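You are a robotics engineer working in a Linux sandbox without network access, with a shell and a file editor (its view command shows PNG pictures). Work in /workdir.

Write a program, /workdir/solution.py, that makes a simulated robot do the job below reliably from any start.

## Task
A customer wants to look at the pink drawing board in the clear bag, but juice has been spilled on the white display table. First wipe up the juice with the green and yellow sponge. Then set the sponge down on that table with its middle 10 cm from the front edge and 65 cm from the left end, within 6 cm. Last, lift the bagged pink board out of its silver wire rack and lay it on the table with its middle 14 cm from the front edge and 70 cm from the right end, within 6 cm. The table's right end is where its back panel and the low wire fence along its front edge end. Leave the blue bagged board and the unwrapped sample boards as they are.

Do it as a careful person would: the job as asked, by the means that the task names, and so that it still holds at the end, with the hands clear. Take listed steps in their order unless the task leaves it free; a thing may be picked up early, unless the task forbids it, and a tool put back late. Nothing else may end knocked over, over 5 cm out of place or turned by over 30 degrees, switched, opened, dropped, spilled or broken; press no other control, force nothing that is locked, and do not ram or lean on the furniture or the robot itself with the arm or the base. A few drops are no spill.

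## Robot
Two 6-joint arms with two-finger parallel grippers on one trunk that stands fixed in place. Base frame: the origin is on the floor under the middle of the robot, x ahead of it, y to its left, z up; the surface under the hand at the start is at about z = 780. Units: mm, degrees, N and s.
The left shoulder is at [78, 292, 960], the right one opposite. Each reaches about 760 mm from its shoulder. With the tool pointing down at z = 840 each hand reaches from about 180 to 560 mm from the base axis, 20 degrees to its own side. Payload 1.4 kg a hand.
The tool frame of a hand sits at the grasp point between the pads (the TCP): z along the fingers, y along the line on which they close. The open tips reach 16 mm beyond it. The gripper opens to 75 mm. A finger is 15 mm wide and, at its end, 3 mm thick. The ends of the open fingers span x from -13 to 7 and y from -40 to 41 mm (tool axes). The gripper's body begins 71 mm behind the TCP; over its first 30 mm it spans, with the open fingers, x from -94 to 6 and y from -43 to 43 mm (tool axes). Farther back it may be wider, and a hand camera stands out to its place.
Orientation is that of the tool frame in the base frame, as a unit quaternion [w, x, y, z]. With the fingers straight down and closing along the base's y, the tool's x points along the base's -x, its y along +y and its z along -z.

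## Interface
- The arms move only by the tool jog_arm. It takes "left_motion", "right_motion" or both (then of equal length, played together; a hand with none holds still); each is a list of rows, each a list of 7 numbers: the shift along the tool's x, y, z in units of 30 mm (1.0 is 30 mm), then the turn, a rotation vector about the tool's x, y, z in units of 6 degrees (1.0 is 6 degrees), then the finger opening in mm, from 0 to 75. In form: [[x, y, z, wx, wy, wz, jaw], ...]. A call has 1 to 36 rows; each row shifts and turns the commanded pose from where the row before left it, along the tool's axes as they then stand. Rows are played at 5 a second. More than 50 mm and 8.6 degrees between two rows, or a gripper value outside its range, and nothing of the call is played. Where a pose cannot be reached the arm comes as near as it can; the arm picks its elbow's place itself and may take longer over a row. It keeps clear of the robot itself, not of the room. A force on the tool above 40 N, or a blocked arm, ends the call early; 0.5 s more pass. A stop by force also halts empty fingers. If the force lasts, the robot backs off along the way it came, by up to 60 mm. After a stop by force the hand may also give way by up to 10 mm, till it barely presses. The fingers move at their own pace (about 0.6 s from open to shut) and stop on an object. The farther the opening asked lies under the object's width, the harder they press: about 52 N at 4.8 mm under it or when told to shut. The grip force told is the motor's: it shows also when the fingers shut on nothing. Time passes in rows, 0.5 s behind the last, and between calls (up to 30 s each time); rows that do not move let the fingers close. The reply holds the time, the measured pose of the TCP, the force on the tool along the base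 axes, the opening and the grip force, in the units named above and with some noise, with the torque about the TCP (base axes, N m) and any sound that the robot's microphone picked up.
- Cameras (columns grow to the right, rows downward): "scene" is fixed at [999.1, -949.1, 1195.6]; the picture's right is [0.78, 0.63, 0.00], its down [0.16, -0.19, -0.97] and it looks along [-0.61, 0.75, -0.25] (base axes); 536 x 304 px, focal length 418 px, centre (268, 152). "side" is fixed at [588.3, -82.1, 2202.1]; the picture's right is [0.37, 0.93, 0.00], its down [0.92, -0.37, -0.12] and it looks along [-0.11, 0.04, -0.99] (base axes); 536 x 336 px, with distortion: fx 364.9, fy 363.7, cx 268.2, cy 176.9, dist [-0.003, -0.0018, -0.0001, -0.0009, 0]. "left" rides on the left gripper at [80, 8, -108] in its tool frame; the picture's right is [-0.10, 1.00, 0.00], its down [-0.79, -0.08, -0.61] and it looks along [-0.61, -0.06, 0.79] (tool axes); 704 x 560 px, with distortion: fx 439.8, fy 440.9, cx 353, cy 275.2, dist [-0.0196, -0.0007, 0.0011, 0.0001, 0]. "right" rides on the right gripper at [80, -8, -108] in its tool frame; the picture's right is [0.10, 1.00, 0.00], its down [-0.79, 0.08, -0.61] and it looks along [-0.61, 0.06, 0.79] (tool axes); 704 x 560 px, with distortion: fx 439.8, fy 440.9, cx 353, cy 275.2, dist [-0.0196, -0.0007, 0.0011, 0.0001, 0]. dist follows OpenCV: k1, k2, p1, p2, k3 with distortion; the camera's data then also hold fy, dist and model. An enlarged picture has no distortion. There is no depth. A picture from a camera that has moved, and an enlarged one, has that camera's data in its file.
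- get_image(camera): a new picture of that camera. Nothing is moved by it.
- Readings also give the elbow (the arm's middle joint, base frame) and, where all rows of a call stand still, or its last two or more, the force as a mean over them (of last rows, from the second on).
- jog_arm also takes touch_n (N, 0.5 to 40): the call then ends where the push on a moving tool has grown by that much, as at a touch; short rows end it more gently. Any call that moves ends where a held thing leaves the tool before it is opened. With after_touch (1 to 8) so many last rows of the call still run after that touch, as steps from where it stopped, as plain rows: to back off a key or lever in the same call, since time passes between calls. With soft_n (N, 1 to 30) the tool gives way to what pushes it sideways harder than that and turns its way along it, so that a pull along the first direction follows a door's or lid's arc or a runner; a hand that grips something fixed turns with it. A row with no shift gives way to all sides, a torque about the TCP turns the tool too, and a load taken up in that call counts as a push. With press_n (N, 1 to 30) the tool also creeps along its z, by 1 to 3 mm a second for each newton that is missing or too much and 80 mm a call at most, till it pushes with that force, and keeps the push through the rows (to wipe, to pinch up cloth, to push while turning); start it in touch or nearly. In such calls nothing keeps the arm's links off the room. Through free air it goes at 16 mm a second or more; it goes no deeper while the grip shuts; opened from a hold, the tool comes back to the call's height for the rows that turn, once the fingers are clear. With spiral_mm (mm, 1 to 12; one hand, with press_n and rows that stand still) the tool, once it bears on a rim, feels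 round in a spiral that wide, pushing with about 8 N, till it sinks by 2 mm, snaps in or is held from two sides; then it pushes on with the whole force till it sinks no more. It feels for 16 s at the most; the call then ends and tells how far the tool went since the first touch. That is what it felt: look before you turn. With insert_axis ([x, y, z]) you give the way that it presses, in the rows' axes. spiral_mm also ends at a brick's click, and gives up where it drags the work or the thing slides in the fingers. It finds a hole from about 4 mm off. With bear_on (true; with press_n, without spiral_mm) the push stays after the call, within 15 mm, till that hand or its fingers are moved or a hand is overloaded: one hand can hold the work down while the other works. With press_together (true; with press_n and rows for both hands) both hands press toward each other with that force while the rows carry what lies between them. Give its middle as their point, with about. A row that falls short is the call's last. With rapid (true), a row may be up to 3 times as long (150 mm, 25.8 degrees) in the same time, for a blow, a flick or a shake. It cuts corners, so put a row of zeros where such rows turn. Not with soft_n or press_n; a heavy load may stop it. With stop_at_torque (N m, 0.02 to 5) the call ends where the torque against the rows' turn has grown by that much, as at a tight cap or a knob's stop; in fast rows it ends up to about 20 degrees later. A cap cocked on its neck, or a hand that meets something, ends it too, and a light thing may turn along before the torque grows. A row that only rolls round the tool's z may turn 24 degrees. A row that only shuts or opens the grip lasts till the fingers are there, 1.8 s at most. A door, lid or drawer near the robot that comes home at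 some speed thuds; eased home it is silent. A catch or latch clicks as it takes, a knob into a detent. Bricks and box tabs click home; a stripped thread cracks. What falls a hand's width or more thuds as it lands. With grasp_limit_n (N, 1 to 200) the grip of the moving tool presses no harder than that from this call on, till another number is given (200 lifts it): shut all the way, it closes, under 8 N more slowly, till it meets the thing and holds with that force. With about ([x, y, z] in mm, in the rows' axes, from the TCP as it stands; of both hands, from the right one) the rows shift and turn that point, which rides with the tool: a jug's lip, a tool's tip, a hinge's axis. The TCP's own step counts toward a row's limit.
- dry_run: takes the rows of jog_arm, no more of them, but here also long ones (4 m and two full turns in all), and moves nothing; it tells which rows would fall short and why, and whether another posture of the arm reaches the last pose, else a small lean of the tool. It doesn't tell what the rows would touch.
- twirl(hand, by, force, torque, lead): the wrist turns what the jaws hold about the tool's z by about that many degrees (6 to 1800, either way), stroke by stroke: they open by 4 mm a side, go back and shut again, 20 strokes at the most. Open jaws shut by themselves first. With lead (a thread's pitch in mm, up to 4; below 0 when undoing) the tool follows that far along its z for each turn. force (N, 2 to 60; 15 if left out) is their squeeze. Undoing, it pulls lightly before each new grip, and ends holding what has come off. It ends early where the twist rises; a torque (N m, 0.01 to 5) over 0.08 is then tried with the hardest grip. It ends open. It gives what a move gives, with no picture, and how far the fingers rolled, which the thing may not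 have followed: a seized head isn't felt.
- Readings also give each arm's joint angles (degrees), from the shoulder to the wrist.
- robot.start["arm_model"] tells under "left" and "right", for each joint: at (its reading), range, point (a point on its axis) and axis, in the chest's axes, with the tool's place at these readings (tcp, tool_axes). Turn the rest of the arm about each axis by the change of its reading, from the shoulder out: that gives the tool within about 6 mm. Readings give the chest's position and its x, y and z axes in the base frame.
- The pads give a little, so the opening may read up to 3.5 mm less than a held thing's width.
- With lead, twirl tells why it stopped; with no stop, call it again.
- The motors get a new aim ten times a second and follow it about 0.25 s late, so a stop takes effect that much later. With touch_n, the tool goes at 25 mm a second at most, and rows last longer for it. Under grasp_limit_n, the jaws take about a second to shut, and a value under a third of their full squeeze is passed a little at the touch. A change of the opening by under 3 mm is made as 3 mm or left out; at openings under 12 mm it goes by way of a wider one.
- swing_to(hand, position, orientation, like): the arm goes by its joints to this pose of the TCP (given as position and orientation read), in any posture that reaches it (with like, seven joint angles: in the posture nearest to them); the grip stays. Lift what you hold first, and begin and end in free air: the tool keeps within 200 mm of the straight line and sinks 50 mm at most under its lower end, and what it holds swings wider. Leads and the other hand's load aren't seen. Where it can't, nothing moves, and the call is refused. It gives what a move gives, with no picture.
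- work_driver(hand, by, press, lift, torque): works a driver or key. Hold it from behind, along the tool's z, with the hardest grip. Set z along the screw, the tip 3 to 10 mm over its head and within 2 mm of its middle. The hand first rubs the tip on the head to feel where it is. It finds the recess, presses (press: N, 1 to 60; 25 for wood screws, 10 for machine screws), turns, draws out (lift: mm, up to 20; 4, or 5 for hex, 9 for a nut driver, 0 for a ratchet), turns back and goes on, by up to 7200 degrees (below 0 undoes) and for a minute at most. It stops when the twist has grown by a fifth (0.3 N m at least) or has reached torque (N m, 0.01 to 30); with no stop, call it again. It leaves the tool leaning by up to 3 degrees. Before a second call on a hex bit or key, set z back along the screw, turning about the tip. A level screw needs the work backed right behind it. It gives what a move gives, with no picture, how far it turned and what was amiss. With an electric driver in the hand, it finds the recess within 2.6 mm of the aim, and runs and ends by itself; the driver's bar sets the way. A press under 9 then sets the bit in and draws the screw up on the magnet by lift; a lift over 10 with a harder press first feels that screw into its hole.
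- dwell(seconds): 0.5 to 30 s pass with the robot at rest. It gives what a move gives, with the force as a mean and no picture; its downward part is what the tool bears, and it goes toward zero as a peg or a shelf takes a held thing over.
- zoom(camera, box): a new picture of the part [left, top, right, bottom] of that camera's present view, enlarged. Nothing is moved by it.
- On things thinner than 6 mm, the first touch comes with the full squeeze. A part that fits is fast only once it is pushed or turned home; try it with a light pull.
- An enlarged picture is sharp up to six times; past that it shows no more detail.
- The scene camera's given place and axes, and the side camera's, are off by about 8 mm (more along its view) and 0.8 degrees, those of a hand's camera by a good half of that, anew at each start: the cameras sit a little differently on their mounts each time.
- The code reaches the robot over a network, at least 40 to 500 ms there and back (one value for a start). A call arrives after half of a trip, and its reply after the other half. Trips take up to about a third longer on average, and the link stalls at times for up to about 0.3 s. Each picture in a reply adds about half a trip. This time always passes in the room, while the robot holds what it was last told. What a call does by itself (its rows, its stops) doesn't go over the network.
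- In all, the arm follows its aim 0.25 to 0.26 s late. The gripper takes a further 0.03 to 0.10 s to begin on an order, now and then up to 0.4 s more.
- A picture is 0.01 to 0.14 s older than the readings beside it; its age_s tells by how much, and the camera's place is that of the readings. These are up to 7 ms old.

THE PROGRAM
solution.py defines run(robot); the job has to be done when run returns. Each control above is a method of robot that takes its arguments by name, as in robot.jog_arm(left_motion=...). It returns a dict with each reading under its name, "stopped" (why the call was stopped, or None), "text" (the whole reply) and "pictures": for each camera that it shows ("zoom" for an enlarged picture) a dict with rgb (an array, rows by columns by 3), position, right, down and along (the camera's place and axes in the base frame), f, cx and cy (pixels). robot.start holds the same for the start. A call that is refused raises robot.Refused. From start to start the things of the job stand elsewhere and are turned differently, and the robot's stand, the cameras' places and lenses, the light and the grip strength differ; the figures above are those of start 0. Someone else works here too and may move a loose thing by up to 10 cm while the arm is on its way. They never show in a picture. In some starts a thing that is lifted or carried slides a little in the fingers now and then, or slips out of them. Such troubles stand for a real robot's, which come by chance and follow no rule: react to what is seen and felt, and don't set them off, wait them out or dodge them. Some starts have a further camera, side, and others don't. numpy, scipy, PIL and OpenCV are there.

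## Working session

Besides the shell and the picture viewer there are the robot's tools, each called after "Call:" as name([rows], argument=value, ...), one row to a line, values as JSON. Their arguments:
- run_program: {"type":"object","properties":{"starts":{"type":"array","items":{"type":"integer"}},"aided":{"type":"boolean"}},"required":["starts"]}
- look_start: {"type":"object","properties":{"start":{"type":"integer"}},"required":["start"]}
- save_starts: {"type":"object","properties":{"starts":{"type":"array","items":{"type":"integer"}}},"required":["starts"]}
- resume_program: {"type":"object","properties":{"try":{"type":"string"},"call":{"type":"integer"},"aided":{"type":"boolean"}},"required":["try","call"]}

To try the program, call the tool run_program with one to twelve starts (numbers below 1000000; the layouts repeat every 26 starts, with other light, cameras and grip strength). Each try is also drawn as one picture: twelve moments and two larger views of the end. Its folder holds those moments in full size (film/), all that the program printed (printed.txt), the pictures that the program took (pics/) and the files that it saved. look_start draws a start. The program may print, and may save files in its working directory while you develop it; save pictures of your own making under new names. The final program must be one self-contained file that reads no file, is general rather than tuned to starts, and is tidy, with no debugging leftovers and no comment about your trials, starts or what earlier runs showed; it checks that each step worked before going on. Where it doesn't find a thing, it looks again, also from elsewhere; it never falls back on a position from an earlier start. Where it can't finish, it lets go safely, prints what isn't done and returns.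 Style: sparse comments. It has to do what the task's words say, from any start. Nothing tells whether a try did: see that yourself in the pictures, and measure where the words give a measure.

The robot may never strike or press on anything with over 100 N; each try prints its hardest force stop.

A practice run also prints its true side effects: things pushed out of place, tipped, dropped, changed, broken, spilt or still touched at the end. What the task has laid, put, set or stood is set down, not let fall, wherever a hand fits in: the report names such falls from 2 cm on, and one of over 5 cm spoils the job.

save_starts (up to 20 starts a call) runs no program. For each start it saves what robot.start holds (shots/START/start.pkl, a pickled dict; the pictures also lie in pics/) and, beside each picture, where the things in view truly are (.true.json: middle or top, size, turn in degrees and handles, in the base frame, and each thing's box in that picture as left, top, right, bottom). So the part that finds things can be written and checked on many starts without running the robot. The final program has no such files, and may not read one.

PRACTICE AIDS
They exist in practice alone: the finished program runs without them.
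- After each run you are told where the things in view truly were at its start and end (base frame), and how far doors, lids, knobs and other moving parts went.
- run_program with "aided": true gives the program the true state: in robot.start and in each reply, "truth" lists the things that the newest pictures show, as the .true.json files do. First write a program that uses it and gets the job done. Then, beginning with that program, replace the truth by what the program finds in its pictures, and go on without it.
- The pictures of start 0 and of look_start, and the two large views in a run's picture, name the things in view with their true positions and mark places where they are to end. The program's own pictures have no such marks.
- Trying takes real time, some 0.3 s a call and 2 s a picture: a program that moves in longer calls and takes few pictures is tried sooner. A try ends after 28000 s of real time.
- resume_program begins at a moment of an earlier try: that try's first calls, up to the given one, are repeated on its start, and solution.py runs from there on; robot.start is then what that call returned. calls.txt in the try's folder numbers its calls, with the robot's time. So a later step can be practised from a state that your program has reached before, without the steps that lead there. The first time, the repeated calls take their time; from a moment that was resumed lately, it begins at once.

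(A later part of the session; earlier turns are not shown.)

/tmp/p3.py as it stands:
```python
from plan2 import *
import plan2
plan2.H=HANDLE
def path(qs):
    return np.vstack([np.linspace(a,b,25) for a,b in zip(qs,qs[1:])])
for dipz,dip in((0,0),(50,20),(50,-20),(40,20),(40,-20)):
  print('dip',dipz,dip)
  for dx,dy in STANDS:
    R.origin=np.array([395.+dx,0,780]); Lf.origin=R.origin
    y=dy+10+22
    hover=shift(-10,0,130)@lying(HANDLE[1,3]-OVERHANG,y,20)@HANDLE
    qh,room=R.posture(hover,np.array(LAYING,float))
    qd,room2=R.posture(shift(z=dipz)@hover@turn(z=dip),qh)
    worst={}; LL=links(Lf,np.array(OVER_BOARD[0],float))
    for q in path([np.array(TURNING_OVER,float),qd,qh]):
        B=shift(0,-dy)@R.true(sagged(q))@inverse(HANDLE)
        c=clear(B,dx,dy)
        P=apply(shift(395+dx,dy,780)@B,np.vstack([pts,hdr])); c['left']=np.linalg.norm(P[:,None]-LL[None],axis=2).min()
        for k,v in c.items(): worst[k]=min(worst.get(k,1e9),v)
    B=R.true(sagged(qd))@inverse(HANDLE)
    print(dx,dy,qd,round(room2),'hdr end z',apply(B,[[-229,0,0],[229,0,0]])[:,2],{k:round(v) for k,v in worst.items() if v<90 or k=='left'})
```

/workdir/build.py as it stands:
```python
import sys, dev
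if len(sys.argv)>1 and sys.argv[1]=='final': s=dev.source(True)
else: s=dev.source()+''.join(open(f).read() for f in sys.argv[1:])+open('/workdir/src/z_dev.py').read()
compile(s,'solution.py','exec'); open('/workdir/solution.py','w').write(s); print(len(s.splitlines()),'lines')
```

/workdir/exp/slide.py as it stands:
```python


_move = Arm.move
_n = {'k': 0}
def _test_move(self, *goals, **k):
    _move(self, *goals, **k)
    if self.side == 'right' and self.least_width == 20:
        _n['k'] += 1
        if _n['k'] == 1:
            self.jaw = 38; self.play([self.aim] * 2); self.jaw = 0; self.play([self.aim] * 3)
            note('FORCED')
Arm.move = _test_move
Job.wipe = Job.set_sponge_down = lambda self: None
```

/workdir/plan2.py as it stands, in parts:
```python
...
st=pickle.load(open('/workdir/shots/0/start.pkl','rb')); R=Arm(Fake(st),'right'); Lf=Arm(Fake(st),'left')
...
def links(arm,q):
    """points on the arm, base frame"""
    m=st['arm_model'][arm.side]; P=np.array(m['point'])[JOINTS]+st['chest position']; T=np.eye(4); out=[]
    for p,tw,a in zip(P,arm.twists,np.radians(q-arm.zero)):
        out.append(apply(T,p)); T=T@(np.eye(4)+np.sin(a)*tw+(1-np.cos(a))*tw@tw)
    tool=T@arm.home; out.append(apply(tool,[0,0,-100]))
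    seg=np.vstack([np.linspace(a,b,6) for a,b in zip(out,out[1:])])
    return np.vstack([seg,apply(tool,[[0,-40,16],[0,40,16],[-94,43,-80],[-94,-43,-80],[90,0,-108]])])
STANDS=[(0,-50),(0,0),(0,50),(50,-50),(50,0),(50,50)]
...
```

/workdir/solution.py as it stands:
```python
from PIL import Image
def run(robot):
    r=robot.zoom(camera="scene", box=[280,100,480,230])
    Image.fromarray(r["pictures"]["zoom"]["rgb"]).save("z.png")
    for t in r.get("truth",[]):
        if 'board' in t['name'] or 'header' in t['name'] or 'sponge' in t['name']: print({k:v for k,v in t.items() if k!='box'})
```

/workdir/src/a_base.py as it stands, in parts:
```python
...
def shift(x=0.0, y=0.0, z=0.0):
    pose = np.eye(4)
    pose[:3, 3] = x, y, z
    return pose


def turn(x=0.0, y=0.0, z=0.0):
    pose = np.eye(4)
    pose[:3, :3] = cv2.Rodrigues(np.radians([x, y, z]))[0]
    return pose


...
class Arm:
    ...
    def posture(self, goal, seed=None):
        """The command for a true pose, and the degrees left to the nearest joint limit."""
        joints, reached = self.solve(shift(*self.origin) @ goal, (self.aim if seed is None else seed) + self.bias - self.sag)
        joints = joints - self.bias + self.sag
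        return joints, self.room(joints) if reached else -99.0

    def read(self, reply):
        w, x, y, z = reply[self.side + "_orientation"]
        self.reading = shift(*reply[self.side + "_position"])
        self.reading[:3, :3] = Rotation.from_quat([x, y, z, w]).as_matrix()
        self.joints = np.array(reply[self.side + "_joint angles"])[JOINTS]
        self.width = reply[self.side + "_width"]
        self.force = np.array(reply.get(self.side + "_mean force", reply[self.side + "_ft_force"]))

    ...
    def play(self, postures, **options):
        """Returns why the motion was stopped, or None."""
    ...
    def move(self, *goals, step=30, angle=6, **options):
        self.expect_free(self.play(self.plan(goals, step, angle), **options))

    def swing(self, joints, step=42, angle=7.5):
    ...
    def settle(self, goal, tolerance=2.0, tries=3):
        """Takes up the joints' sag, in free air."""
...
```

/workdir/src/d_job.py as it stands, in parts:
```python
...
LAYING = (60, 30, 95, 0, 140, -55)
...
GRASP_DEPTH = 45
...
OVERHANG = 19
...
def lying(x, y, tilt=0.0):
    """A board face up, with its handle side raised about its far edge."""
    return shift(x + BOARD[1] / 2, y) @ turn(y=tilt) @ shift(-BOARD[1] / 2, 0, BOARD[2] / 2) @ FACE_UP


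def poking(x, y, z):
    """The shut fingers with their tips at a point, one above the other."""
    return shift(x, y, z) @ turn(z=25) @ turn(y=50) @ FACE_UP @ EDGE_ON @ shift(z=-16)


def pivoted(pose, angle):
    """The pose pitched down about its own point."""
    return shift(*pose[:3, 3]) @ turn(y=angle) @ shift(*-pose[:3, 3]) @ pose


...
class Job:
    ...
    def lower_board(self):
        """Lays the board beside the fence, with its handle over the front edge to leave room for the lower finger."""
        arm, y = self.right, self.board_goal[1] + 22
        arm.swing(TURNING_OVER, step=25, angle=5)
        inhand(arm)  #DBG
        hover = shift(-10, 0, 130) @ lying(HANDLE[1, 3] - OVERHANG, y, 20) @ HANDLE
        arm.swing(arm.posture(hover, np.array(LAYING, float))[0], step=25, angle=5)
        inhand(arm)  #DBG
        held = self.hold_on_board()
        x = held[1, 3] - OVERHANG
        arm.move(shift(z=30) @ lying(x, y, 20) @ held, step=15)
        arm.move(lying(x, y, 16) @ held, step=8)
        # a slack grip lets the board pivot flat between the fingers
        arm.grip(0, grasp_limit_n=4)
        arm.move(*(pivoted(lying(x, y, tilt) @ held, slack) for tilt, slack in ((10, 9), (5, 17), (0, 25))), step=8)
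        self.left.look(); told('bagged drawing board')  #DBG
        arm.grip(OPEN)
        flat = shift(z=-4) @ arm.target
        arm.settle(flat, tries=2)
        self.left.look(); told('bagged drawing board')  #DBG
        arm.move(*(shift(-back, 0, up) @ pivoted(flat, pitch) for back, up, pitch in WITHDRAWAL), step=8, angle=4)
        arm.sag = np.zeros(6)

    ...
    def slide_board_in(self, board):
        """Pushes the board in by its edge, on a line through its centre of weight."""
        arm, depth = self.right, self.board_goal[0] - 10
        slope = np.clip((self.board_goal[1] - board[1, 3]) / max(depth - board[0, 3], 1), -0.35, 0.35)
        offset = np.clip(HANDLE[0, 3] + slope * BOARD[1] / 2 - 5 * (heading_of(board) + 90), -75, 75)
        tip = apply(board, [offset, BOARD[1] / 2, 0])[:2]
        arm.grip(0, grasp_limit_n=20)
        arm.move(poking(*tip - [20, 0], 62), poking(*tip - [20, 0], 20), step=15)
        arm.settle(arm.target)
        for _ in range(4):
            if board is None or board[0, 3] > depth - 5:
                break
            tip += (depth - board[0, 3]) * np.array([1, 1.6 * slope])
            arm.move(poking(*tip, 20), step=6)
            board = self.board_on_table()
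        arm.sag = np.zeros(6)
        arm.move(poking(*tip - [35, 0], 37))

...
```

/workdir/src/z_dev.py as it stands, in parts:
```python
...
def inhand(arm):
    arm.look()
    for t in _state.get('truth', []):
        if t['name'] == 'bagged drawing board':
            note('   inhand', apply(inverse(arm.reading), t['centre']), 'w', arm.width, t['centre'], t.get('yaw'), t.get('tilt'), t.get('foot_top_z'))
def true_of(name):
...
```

```bash
cd /workdir && cp /tmp/p3.py plan3.py && python plan3.py
```

```text
dip 0 0
0 -50 [ 62.9  14.6 112.9   1.2 146.8 -56.2] 31 hdr end z [148.2 167.6] {'btable': 70, 'bgift': 70, 'bfence': 84, 'htable': 39, 'left': 133}
0 0 [ 66.   24.   99.2   8.7 149.2 -52.5] 29 hdr end z [148.1 165.8] {'btable': 71, 'bgift': 69, 'bfence': 89, 'htable': 39, 'left': 142}
0 50 [ 68.5  34.2  82.8  17.7 151.  -49. ] 27 hdr end z [147.3 163.5] {'btable': 70, 'bgift': 66, 'htable': 39, 'left': 149}
50 -50 [ 56.5  19.3 107.9  -3.8 141.6 -62.6] 36 hdr end z [142.5 166.1] {'btable': 66, 'bgift': 78, 'bfence': 79, 'htable': 32, 'left': 151}
50 0 [ 60.1  28.1  94.4   3.6 144.5 -59.3] 33 hdr end z [143.  165.3] {'btable': 66, 'bgift': 76, 'bfence': 85, 'htable': 33, 'left': 159}
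50 50 [ 63.   38.1  77.9  12.7 146.9 -56.1] 31 hdr end z [142.7 163.8] {'btable': 66, 'bgift': 74, 'htable': 33, 'left': 169}
dip 50 20
0 -50 [ 62.   10.5 102.9  14.4 146.1 -37.2] 32 hdr end z [265.8 144.6] {'btable': 71, 'bgift': 80, 'bfence': 77, 'htable': 39, 'left': 104}
0 0 [ 65.2  20.7  89.   21.2 148.6 -33.5] 29 hdr end z [266.1 143.2] {'btable': 71, 'bgift': 79, 'bfence': 81, 'htable': 39, 'left': 104}
0 50 [ 67.8  32.1  71.7  30.1 150.5 -30. ] 28 hdr end z [265.7 141.4] {'btable': 70, 'bgift': 78, 'bfence': 88, 'htable': 39, 'left': 115}
50 -50 [ 55.7  15.4  98.    9.5 140.9 -43.4] 37 hdr end z [260.1 142.9] {'btable': 66, 'bgift': 81, 'bfence': 75, 'htable': 32, 'left': 143}
50 0 [ 59.4  25.1  84.1  16.3 143.9 -40. ] 34 hdr end z [261.  142.4] {'btable': 66, 'bgift': 79, 'bfence': 80, 'htable': 33, 'left': 146}
50 50 [ 62.4  36.4  66.2  25.5 146.3 -36.9] 32 hdr end z [261.1 141.3] {'btable': 66, 'bgift': 78, 'bfence': 87, 'htable': 33, 'left': 156}
dip 50 -20
0 -50 [ 63.4  11.  108.5   9.6 147.2 -75.6] 31 hdr end z [128.3 288.6] {'btable': 71, 'bgift': 80, 'htable': 0, 'left': 111}
0 0 [ 66.5  21.   94.8  16.6 149.5 -71.8] 28 hdr end z [128.3 286.8] {'btable': 71, 'bgift': 79, 'htable': 0, 'left': 120}
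0 50 [ 69.   31.9  78.1  25.4 151.3 -68.3] 27 hdr end z [127.7 284.7] {'btable': 70, 'bgift': 78, 'htable': 0, 'left': 132}
50 -50 [ 56.9  15.7 104.    4.  142.  -82.3] 36 hdr end z [122.7 286.7] {'btable': 65, 'bgift': 81, 'htable': 0, 'left': 127}
50 0 [ 60.5  25.   90.5  11.  144.9 -78.8] 33 hdr end z [123.3 286.2] {'btable': 66, 'bgift': 79, 'htable': 0, 'left': 136}
50 50 [ 63.4  35.7  73.6  19.9 147.2 -75.6] 31 hdr end z [123.2 284.9] {'btable': 66, 'bgift': 78, 'htable': 0, 'left': 147}
dip 40 20
0 -50 [ 62.   10.9 104.7  12.2 146.1 -37.2] 32 hdr end z [256.  134.7] {'btable': 68, 'bgift': 80, 'bfence': 72, 'htable': 39, 'left': 109}
0 0 [ 65.2  21.   91.   19.  148.6 -33.5] 29 hdr end z [256.2 133.3] {'btable': 69, 'bgift': 79, 'bfence': 76, 'htable': 39, 'left': 110}
0 50 [ 67.8  32.2  73.9  27.9 150.5 -30. ] 28 hdr end z [255.7 131.5] {'btable': 70, 'bgift': 78, 'bfence': 81, 'htable': 39, 'left': 119}
50 -50 [ 55.7  15.9  99.7   7.3 140.9 -43.4] 37 hdr end z [250.2 133. ] {'btable': 66, 'bgift': 81, 'bfence': 69, 'htable': 32, 'left': 146}
50 0 [ 59.4  25.4  86.   14.1 143.9 -40. ] 34 hdr end z [251.1 132.5] {'btable': 66, 'bgift': 79, 'bfence': 74, 'htable': 33, 'left': 151}
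50 50 [ 62.4  36.4  68.5  23.3 146.3 -36.9] 32 hdr end z [251.2 131.3] {'btable': 66, 'bgift': 78, 'bfence': 81, 'htable': 33, 'left': 159}
dip 40 -20
0 -50 [ 63.4  11.7 110.1   7.3 147.2 -75.6] 31 hdr end z [118.5 278.7] {'btable': 62, 'bgift': 80, 'htable': 0, 'left': 114}
0 0 [ 66.5  21.5  96.5  14.4 149.5 -71.8] 28 hdr end z [118.5 276.9] {'btable': 62, 'bgift': 79, 'htable': 0, 'left': 123}
0 50 [ 69.   32.2  79.9  23.3 151.3 -68.3] 27 hdr end z [117.8 274.7] {'btable': 61, 'bgift': 78, 'htable': 0, 'left': 135}
50 -50 [ 56.9  16.3 105.6   1.8 142.  -82.3] 36 hdr end z [112.9 276.9] {'btable': 57, 'bgift': 81, 'htable': 0, 'left': 130}
50 0 [ 60.5  25.5  92.1   8.9 144.9 -78.8] 33 hdr end z [113.5 276.3] {'btable': 57, 'bgift': 79, 'htable': 0, 'left': 138}
50 50 [ 63.4  35.9  75.4  17.8 147.2 -75.6] 31 hdr end z [113.3 274.9] {'btable': 57, 'bgift': 78, 'htable': 0, 'left': 149}
```

```bash
cd /workdir && cat > plan4.py <<'E'
from plan2 import *
def chest(q):
    P=links(R,q)[6:]; return np.linalg.norm(np.maximum(np.maximum([-140,-380,880]-P,P-[140,380,1000]),0),axis=1).min()
for dx,dy in STANDS:
    R.origin=np.array([395.+dx,0,780]); 
    y=dy+10+22
    hover=shift(-10,0,130)@lying(HANDLE[1,3]-OVERHANG,y,20)@HANDLE
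    qh,room=R.posture(hover,np.array(LAYING,float))
    flat=shift(z=-4)@pivoted(lying(HANDLE[1,3]-OVERHANG,y,0)@HANDLE,25)
    qf,_=R.posture(flat,qh); print(dx,dy,'flat',qf,round(chest(qf)))
    for back,up,pitch in WITHDRAWAL: qf,r=R.posture(shift(-back,0,up)@pivoted(flat,pitch),qf)
    print('   withdrawn',qf,round(r),round(chest(qf)))
    for x in(-85,-105,-115):
        o=[]
        for yy in(-40,40,110):
            for z in(62,20):
                q,r=R.posture(poking(x,dy+yy,z),qf); o.append((round(r),round(chest(q))))
        print('   ',x,o)
E
python plan4.py
```

```text
0 -50 flat [ 63.7  45.9 121.4 -30.9 144.3 -49.5] 0
   withdrawn [ 65.2  24.8 110.5  27.1 123.1 -30. ] 55 0
    -85 [(25, 0), (22, 0), (42, 0), (39, 0), (60, 0), (57, 0)]
    -105 [(23, 0), (20, 0), (41, 0), (38, 0), (58, 0), (56, 0)]
    -115 [(22, 0), (19, 0), (40, 0), (37, 0), (58, 0), (55, 0)]
0 0 flat [ 66.7  50.8 107.7 -18.8 146.3 -45.5] 0
   withdrawn [ 68.1  33.9  95.9  34.5 124.  -26.7] 54 0
    -85 [(35, 0), (32, 0), (54, 0), (52, 0), (60, 0), (60, 0)]
    -105 [(34, 0), (31, 0), (53, 0), (51, 0), (58, 0), (58, 0)]
    -115 [(33, 0), (30, 0), (53, 0), (50, 0), (58, 0), (58, 0)]
0 50 flat [ 69.1  57.3  91.7  -6.5 147.9 -42. ] 0
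   withdrawn [ 70.5  44.1  78.4  43.3 124.5 -24. ] 45 0
    -85 [(47, 0), (44, 0), (60, 0), (60, 0), (59, 0), (59, 0)]
    -105 [(45, 0), (43, 0), (59, 0), (59, 0), (58, 0), (58, 0)]
    -115 [(45, 0), (42, 0), (58, 0), (58, 0), (57, 0), (57, 0)]
50 -50 flat [ 57.2  49.  115.8 -34.1 139.6 -56.8] 0
   withdrawn [ 58.6  28.5 105.3  24.7 120.9 -37.4] 57 0
    -85 [(31, 0), (28, 0), (47, 0), (45, 0), (59, 0), (59, 0)]
    -105 [(28, 0), (25, 0), (45, 0), (42, 0), (62, 0), (60, 0)]
    -115 [(27, 0), (24, 0), (44, 0), (41, 0), (61, 0), (59, 0)]
50 0 flat [ 60.7  53.9 102.4 -22.7 142.2 -53. ] 0
   withdrawn [ 62.   37.4  90.6  32.6 122.1 -33.6] 55 0
    -85 [(41, 0), (38, 0), (58, 0), (57, 0), (62, 0), (62, 0)]
    -105 [(38, 0), (36, 0), (57, 0), (54, 0), (62, 0), (62, 0)]
    -115 [(37, 0), (34, 0), (56, 0), (54, 0), (61, 0), (61, 0)]
50 50 flat [ 63.6  60.4  86.5 -10.6 144.3 -49.6] 0
   withdrawn [ 64.8  47.6  72.4  42.2 123.  -30.5] 46 0
    -85 [(52, 0), (49, 0), (61, 0), (61, 0), (62, 0), (62, 0)]
    -105 [(49, 0), (47, 0), (62, 0), (62, 0), (60, 0), (60, 0)]
    -115 [(48, 0), (46, 0), (61, 0), (61, 0), (60, 0), (60, 0)]
```

```bash
cd /workdir && sed -i 's/links(R,q)\[6:\]/links(R,q)[12:]/' plan4.py && python plan4.py && python - <<'E'
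from plan2 import *
print(np.array(st['arm_model']['right']['point']).round()); print(st['arm_model']['right']['tcp'])
R.origin=np.array([395.,0,780])
y=32
flat=shift(z=-4)@pivoted(lying(HANDLE[1,3]-OVERHANG,y,0)@HANDLE,25)
qf,_=R.posture(flat,np.array([66,50,107,-18,146,-45.])); print(links(R,qf)[[12,18,24,30,35]].round())
for x in (-85,-105):
    q,_=R.posture(poking(x,40,20),qf); print(links(R,q)[[12,18,24,30,35]].round())
E
grep -h -i "leant\|lean" runs/01[0-9]*/dbg.txt | cut -c1-250 | sort | uniq | head
```

```text
0 -50 flat [ 63.7  45.9 121.4 -30.9 144.3 -49.5] 44
   withdrawn [ 65.2  24.8 110.5  27.1 123.1 -30. ] 55 86
    -85 [(25, 44), (22, 23), (42, 44), (39, 29), (60, 44), (57, 33)]
    -105 [(23, 24), (20, 6), (41, 24), (38, 12), (58, 24), (56, 15)]
    -115 [(22, 14), (19, 2), (40, 14), (37, 5), (58, 14), (55, 8)]
0 0 flat [ 66.7  50.8 107.7 -18.8 146.3 -45.5] 43
   withdrawn [ 68.1  33.9  95.9  34.5 124.  -26.7] 54 86
    -85 [(35, 44), (32, 27), (54, 44), (52, 32), (60, 44), (60, 35)]
    -105 [(34, 24), (31, 10), (53, 24), (51, 15), (58, 24), (58, 17)]
    -115 [(33, 14), (30, 4), (53, 14), (50, 7), (58, 14), (58, 9)]
0 50 flat [ 69.1  57.3  91.7  -6.5 147.9 -42. ] 44
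   withdrawn [ 70.5  44.1  78.4  43.3 124.5 -24. ] 45 85
    -85 [(47, 44), (44, 30), (60, 44), (60, 34), (59, 44), (59, 36)]
    -105 [(45, 24), (43, 13), (59, 24), (59, 16), (58, 24), (58, 18)]
    -115 [(45, 14), (42, 6), (58, 14), (58, 9), (57, 14), (57, 10)]
50 -50 flat [ 57.2  49.  115.8 -34.1 139.6 -56.8] 78
   withdrawn [ 58.6  28.5 105.3  24.7 120.9 -37.4] 57 126
    -85 [(31, 77), (28, 64), (47, 84), (45, 69), (59, 89), (59, 71)]
    -105 [(28, 63), (25, 48), (45, 70), (42, 55), (62, 74), (60, 59)]
    -115 [(27, 57), (24, 40), (44, 63), (41, 46), (61, 64), (59, 50)]
50 0 flat [ 60.7  53.9 102.4 -22.7 142.2 -53. ] 73
   withdrawn [ 62.   37.4  90.6  32.6 122.1 -33.6] 55 126
    -85 [(41, 82), (38, 67), (58, 87), (57, 71), (62, 91), (62, 71)]
    -105 [(38, 68), (36, 53), (57, 73), (54, 58), (62, 74), (62, 58)]
    -115 [(37, 61), (34, 44), (56, 64), (54, 49), (61, 64), (61, 52)]
50 50 flat [ 63.6  60.4  86.5 -10.6 144.3 -49.6] 67
   withdrawn [ 64.8  47.6  72.4  42.2 123.  -30.5] 46 120
    -85 [(52, 85), (49, 70), (61, 90), (61, 71), (62, 91), (62, 71)]
    -105 [(49, 71), (47, 56), (62, 74), (62, 59), (60, 74), (60, 57)]
    -115 [(48, 64), (46, 48), (61, 64), (61, 52), (60, 64), (60, 50)]
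[[  60. -300.  -41.]
 [  80. -300.    0.]
 [  80. -300.    0.]
 [ 287. -300.  163.]
 [ 540. -300.  159.]
 [ 580. -300.   85.]
 [ 541. -300.   49.]]
[497.9, -299.4, -82.1]
[[ 149.  -94. 1127.]
 [ 206.   40.  921.]
 [ 237.  112.  890.]
 [ 257.   84.  849.]
 [ 285.   40.  836.]]
[[ 112. -162. 1191.]
 [ 172.   -5. 1003.]
 [ 197.   62.  960.]
 [ 206.   40.  913.]
 [ 242.    8.  889.]]
[[ 104. -163. 1193.]
 [ 154.   -4. 1004.]
 [ 176.   63.  959.]
 [ 186.   40.  913.]
 [ 222.    8.  889.]]
    arm.move(shift(40, 0, 60) @ place @ leaning(0, 15), shift(20, 0, 240) @ place @ leaning(0, 35))
[114]    text ['the right forearm leant on something, up to 5 N']
[115]    text ['the right wrist leant on something, up to 8 N']
[189]    text ['the right wrist leant on something, up to 6 N']
```

```bash
cd /workdir && python - <<'E'
s=open('src/d_job.py').read()
old='''        arm.swing(arm.posture(hover, np.array(LAYING, float))[0], step=25, angle=5)
        inhand(arm)  #DBG
'''
new='''        # dipping the bag's header card lets it fall back if it has flopped over
        arm.swing(arm.posture(shift(z=60) @ hover @ turn(z=-20), np.array(LAYING, float))[0], step=25, angle=5)
        arm.play([arm.aim] * 6)
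        inhand(arm)  #DBG
        arm.move(hover, step=15, angle=4)
        inhand(arm)  #DBG
'''
assert old in s; s=s.replace(old,new)
old='''        arm.move(poking(*tip - [20, 0], 62), poking(*tip - [20, 0], 20), step=15)
        arm.settle(arm.target)
'''
new='''        behind = min(tip[0], -OVERHANG - GRASP_DEPTH) - 20
        arm.move(poking(behind, tip[1], 62), poking(behind, tip[1], 20), step=15)
        arm.settle(arm.target, tries=1)
'''
assert old in s; s=s.replace(old,new)
open('src/d_job.py','w').write(s)
s=open('src/z_dev.py').read()
s=s.replace("t.get('foot_top_z'))","t.get('foot_top_z'), [h.get('now') for h in _state['truth'] if h['name'] == 'header card'])")
open('src/z_dev.py','w').write(s)
E
sed -i '/^Job.wipe = /d' exp/slide.py; python build.py exp/slide.py
```

```text
1029 lines
```

Call:
run_program(starts=[16,8,21,23,24,25], aided=true)

```text
start 16: the program ran to its end; ended at 254 s after 141 calls; force stops 0; side effects: none; picture: runs/022_start16/film.png
truly, at the start (base frame, mm): sponge middle [545.0, 333.0, 796.0]; display table front top [585.0, 350.0, 780.0], turned -90.0 degrees; bagged drawing board middle [468.0, -472.0, 908.0], turned -90.0 degrees
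truly, at the end (base frame, mm): sponge middle [547.0, 400.0, 796.0]; display table front top [585.0, 350.0, 780.0], turned -90.0 degrees; bagged drawing board middle [577.0, -31.0, 798.0], turned 91.0 degrees; header card middle [566.0, 222.0, 794.0], turned to 0.8 degrees (shut 0.0, open 90.0)
truly, parts that move: header card turns from 0 (shut) to 90 (open) degrees: 14.2 at the start, -76.6 to 38.4 on the way, 0.8 at the end; eraser slider slides from 0 (shut) to 250 (open) mm: 0 at the start, 0 to 0 on the way, 0 at the end; doodle pad slider slides from 0 (shut) to 126 (open) mm: 0 at the start, 0 to 0 on the way, 0 at the end; eighth counting bead slides from 0 (shut) to 49 (open) mm: 0 at the start, 0 to 0 on the way, 0 at the end

start 8: the program ran to its end; ended at 235 s after 157 calls; force stops 0; side effects: none; picture: runs/022_start8/film.png
truly, at the start (base frame, mm): sponge middle [442.0, 285.0, 796.0]; display table front top [535.0, 400.0, 780.0], turned -90.0 degrees; bagged drawing board middle [418.0, -422.0, 908.0], turned -90.0 degrees
truly, at the end (base frame, mm): sponge middle [501.0, 448.0, 796.0]; display table front top [535.0, 400.0, 780.0], turned -90.0 degrees; bagged drawing board middle [526.0, 33.0, 798.0], turned 97.0 degrees; header card middle [485.0, 283.0, 794.0], turned to 0.8 degrees (shut 0.0, open 90.0)
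truly, parts that move: header card turns from 0 (shut) to 90 (open) degrees: 14.2 at the start, -78.5 to 40 on the way, 0.8 at the end; eraser slider slides from 0 (shut) to 250 (open) mm: 0 at the start, 0 to 0 on the way, 0 at the end; doodle pad slider slides from 0 (shut) to 126 (open) mm: 0 at the start, 0 to 0 on the way, 0 at the end

start 21: the program ran to its end; ended at 211 s after 142 calls; force stops 0; side effects: none; picture: runs/022_start21/film.png
truly, at the start (base frame, mm): sponge middle [531.0, 341.0, 796.0]; display table front top [585.0, 350.0, 780.0], turned -90.0 degrees; bagged drawing board middle [468.0, -472.0, 908.0], turned -90.0 degrees
truly, at the end (base frame, mm): sponge middle [548.0, 396.0, 796.0]; display table front top [585.0, 350.0, 780.0], turned -90.0 degrees; bagged drawing board middle [578.0, -22.0, 798.0], turned 90.0 degrees; header card middle [569.0, 231.0, 794.0], turned to 0.8 degrees (shut 0.0, open 90.0)
truly, parts that move: header card turns from 0 (shut) to 90 (open) degrees: 14.2 at the start, -68.4 to 39 on the way, 0.8 at the end; eraser slider slides from 0 (shut) to 250 (open) mm: 0 at the start, 0 to 0 on the way, 0 at the end; doodle pad slider slides from 0 (shut) to 126 (open) mm: 0 at the start, 0 to 0 on the way, 0 at the end; eighth counting bead slides from 0 (shut) to 49 (open) mm: 0 at the start, 0 to 0 on the way, 0 at the end; seventh counting bead slides from 0 (shut) to 49 (open) mm: 0 at the start, 0 to 0 on the way, 0 at the end; sixth counting bead slides from 0 (shut) to 49 (open) mm: 0 at the start, 0 to 0 on the way, 0 at the end

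start 23: the program ran to its end; ended at 270 s after 155 calls; force stops 0; side effects: none; picture: runs/022_start23/film.png
truly, at the start (base frame, mm): sponge middle [464.0, 349.0, 796.0]; display table front top [535.0, 450.0, 780.0], turned -90.0 degrees; bagged drawing board middle [418.0, -372.0, 908.0], turned -90.0 degrees
truly, at the end (base frame, mm): sponge middle [500.0, 498.0, 796.0]; display table front top [535.0, 450.0, 780.0], turned -90.0 degrees; bagged drawing board middle [528.0, 69.0, 798.0], turned 91.0 degrees; header card middle [515.0, 322.0, 794.0], turned to 0.8 degrees (shut 0.0, open 90.0)
truly, parts that move: header card turns from 0 (shut) to 90 (open) degrees: 14.2 at the start, -69.6 to 39.8 on the way, 0.8 at the end; eraser slider slides from 0 (shut) to 250 (open) mm: 0 at the start, 0 to 0 on the way, 0 at the end; doodle pad slider slides from 0 (shut) to 126 (open) mm: 0 at the start, 0 to 0 on the way, 0 at the end

start 24: the program ran to its end; ended at 221 s after 159 calls; force stops 0; side effects: none; picture: runs/022_start24/film.png
truly, at the start (base frame, mm): sponge middle [464.0, 233.0, 796.0]; display table front top [535.0, 350.0, 780.0], turned -90.0 degrees; bagged drawing board middle [418.0, -472.0, 908.0], turned -90.0 degrees
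truly, at the end (base frame, mm): sponge middle [500.0, 400.0, 796.0]; display table front top [535.0, 350.0, 780.0], turned -90.0 degrees; bagged drawing board middle [528.0, -20.0, 798.0], turned 94.0 degrees; header card middle [500.0, 231.0, 794.0], turned to 0.8 degrees (shut 0.0, open 90.0)
truly, parts that move: header card turns from 0 (shut) to 90 (open) degrees: 14.2 at the start, -66.6 to 39.7 on the way, 0.8 at the end; eraser slider slides from 0 (shut) to 250 (open) mm: 0 at the start, 0 to 0 on the way, 0 at the end; doodle pad slider slides from 0 (shut) to 126 (open) mm: 0 at the start, 0 to 0 on the way, 0 at the end; eighth counting bead slides from 0 (shut) to 49 (open) mm: 0 at the start, 0 to 0 on the way, 0 at the end; seventh counting bead slides from 0 (shut) to 49 (open) mm: 0 at the start, 0 to 0 on the way, 0 at the end; sixth counting bead slides from 0 (shut) to 49 (open) mm: 0 at the start, 0 to 0 on the way, 0 at the end

start 25: the program ran to its end; ended at 238 s after 139 calls; force stops 0; side effects: none; picture: runs/022_start25/film.png
truly, at the start (base frame, mm): sponge middle [480.0, 266.0, 796.0]; display table front top [535.0, 400.0, 780.0], turned -90.0 degrees; bagged drawing board middle [418.0, -422.0, 908.0], turned -90.0 degrees
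truly, at the end (base frame, mm): sponge middle [509.0, 470.0, 796.0]; display table front top [535.0, 400.0, 780.0], turned -90.0 degrees; bagged drawing board middle [526.0, 32.0, 798.0], turned 92.0 degrees; header card middle [510.0, 284.0, 794.0], turned to 0.8 degrees (shut 0.0, open 90.0)
truly, parts that move: header card turns from 0 (shut) to 90 (open) degrees: 14.2 at the start, -72.2 to 38.9 on the way, 0.8 at the end; eraser slider slides from 0 (shut) to 250 (open) mm: 0 at the start, 0 to 0 on the way, 0 at the end; doodle pad slider slides from 0 (shut) to 126 (open) mm: 0 at the start, 0 to 0 on the way, 0 at the end; eighth counting bead slides from 0 (shut) to 49 (open) mm: 0 at the start, 0 to 0 on the way, 0 at the end; seventh counting bead slides from 0 (shut) to 49 (open) mm: 0 at the start, 0 to 0 on the way, 0 at the end; sixth counting bead slides from 0 (shut) to 49 (open) mm: 0 at the start, 0 to 0 on the way, 0 at the end
```

```bash
cd /workdir && python sum.py 022 | cut -c1-420; for s in 16 8 21 23 24 25; do echo == $s; grep -E "inhand|SLIPPED|REGRASP" runs/022_start$s/dbg.txt | tail -3 | cut -c1-130; done
```

```text
8 cost ['65.5', '73.6', '129.3'] stand [0. 0.] enderr [ 4. 25.] sponge [ 6. -2.] board [-9. 33.] 97.0 slips 0 regrasps 1 wet ['0'] inhand [94, 122, 120, 116, 93, 93, 94, 93, 88, 96, 97, 102] rot ['-6.'] [] leant [] drag [498, 497, 497] stops 0
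16 cost ['37.4', '33.7'] stand [ 50. -50.] enderr [2. 3.] sponge [2. 0.] board [-8. 19.] 91.0 slips 0 regrasps 1 wet ['0'] inhand [89, 124, 124, 124, 93, 92, 93, 91, 88, 89, 89, 89] rot ['-3.9'] [] leant [] drag [542, 540, 538] stops 0
21 cost ['20.6', '23.6'] stand [ 50. -50.] enderr [-1.  9.] sponge [ 3. -4.] board [-7. 28.] 90.0 slips 0 regrasps 1 wet ['0'] inhand [102, 124, 123, 123, 103, 102, 103, 102, 101, 98, 95, 94] rot ['0.2'] [] leant [] drag [536, 531, 529] stops 0
23 cost ['21.7', '34.6', '62.1'] stand [ 0. 50.] enderr [8. 7.] sponge [ 5. -2.] board [-7. 19.] 91.0 slips 0 regrasps 1 wet ['0'] inhand [103, 131, 131, 126, 103, 102, 103, 102, 102, 103, 112, 110] rot ['-1.8'] [] leant [] drag [486, 485, 480] stops 0
24 cost ['20.7', '23.0'] stand [  0. -50.] enderr [-8.  6.] sponge [5. 0.] board [-7. 30.] 94.0 slips 0 regrasps 2 wet ['0'] inhand [106, 138, 138, 138, 107, 107, 108, 114, 119, 118, 119, 103, 103, 104, 104, 105, 101, 105, 103] rot ['-2.7'] [] leant [] drag [485, 483, 482] stops 0
25 cost ['18.3', '33.4'] stand [0. 0.] enderr [-6.  8.] sponge [14. 20.] board [-9. 32.] 92.0 slips 0 regrasps 1 wet ['0'] inhand [99, 132, 132, 130, 106, 106, 106, 106, 104, 104, 109, 107] rot ['-4.4'] [] leant [] drag [491, 490, 487] stops 0
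== 16
[107]    inhand [ 4.3  3.6 89.6] w 35.3 [473.0, -204.0, 1193.0] -6.0 94 [922.0, 1463.0] [-76.6]
[110]    inhand [21.1 -7.9 89.5] w 35.3 [534.0, -33.0, 997.0] 100.0 35 [832.0, 1162.0] [23.1]
[112]    inhand [15.9 -7.5 89.5] w 35.3 [527.0, -35.0, 936.0] 91.0 27 [837.0, 1034.0] [35.8]
== 8
[123]    inhand [ 4.1 14.4 96.7] w 35.3 [472.0, -194.0, 1187.0] -6.0 94 [917.0, 1457.0] [-78.5]
[126]    inhand [12.5 -0.9 97.8] w 35.3 [486.0, 37.0, 1004.0] 99.0 33 [845.0, 1162.0] [23.4]
[128]    inhand [  4.8   5.4 102.2] w 35.3 [483.0, 43.0, 937.0] 93.0 25 [849.0, 1026.0] [37.1]
== 21
[107]    inhand [13.1  0.3 98.3] w 35.2 [478.0, -206.0, 1176.0] 1.0 91 [906.0, 1446.0] [-68.4]
[110]    inhand [15.  -2.8 95.4] w 35.2 [525.0, -20.0, 998.0] 102.0 34 [839.0, 1158.0] [24.5]
[112]    inhand [12.8 -2.7 94.4] w 35.2 [521.0, -19.0, 937.0] 94.0 25 [844.0, 1031.0] [36.0]
== 23
[121]    inhand [ 26.8  -1.  103. ] w 35.4 [471.0, -210.0, 1166.0] 6.0 89 [894.0, 1437.0] [-69.6]
[124]    inhand [ 12.4   4.5 112. ] w 35.4 [481.0, 77.0, 996.0] 102.0 35 [836.0, 1157.0] [24.8]
[126]    inhand [ 14.9   5.5 110.3] w 35.4 [476.0, 79.0, 937.0] 93.0 26 [846.0, 1029.0] [37.1]
== 24
[124]    inhand [ 38.4  -5.9 101.6] w 35.2 [466.0, -212.0, 1157.0] 5.0 89 [886.0, 1427.0] [-66.6]
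[127]    inhand [ 29.1   0.2 105.1] w 35.2 [480.0, -31.0, 1006.0] 103.0 34 [848.0, 1165.0] [24.7]
[129]    inhand [ 29.1   0.7 103.6] w 35.2 [473.0, -32.0, 941.0] 94.0 25 [852.0, 1030.0] [36.3]
== 25
[105]    inhand [ 27.7   2.1 104.4] w 35.3 [472.0, -205.0, 1166.0] -2.0 93 [894.0, 1438.0] [-72.2]
[108]    inhand [ 25.    3.6 109. ] w 35.3 [488.0, 21.0, 1000.0] 99.0 34 [839.0, 1161.0] [24.6]
[110]    inhand [ 24.4   5.7 107.3] w 35.3 [480.0, 20.0, 936.0] 90.0 26 [840.0, 1032.0] [36.7]
```

```bash
cd /workdir && python build.py
```

```text
1017 lines
```

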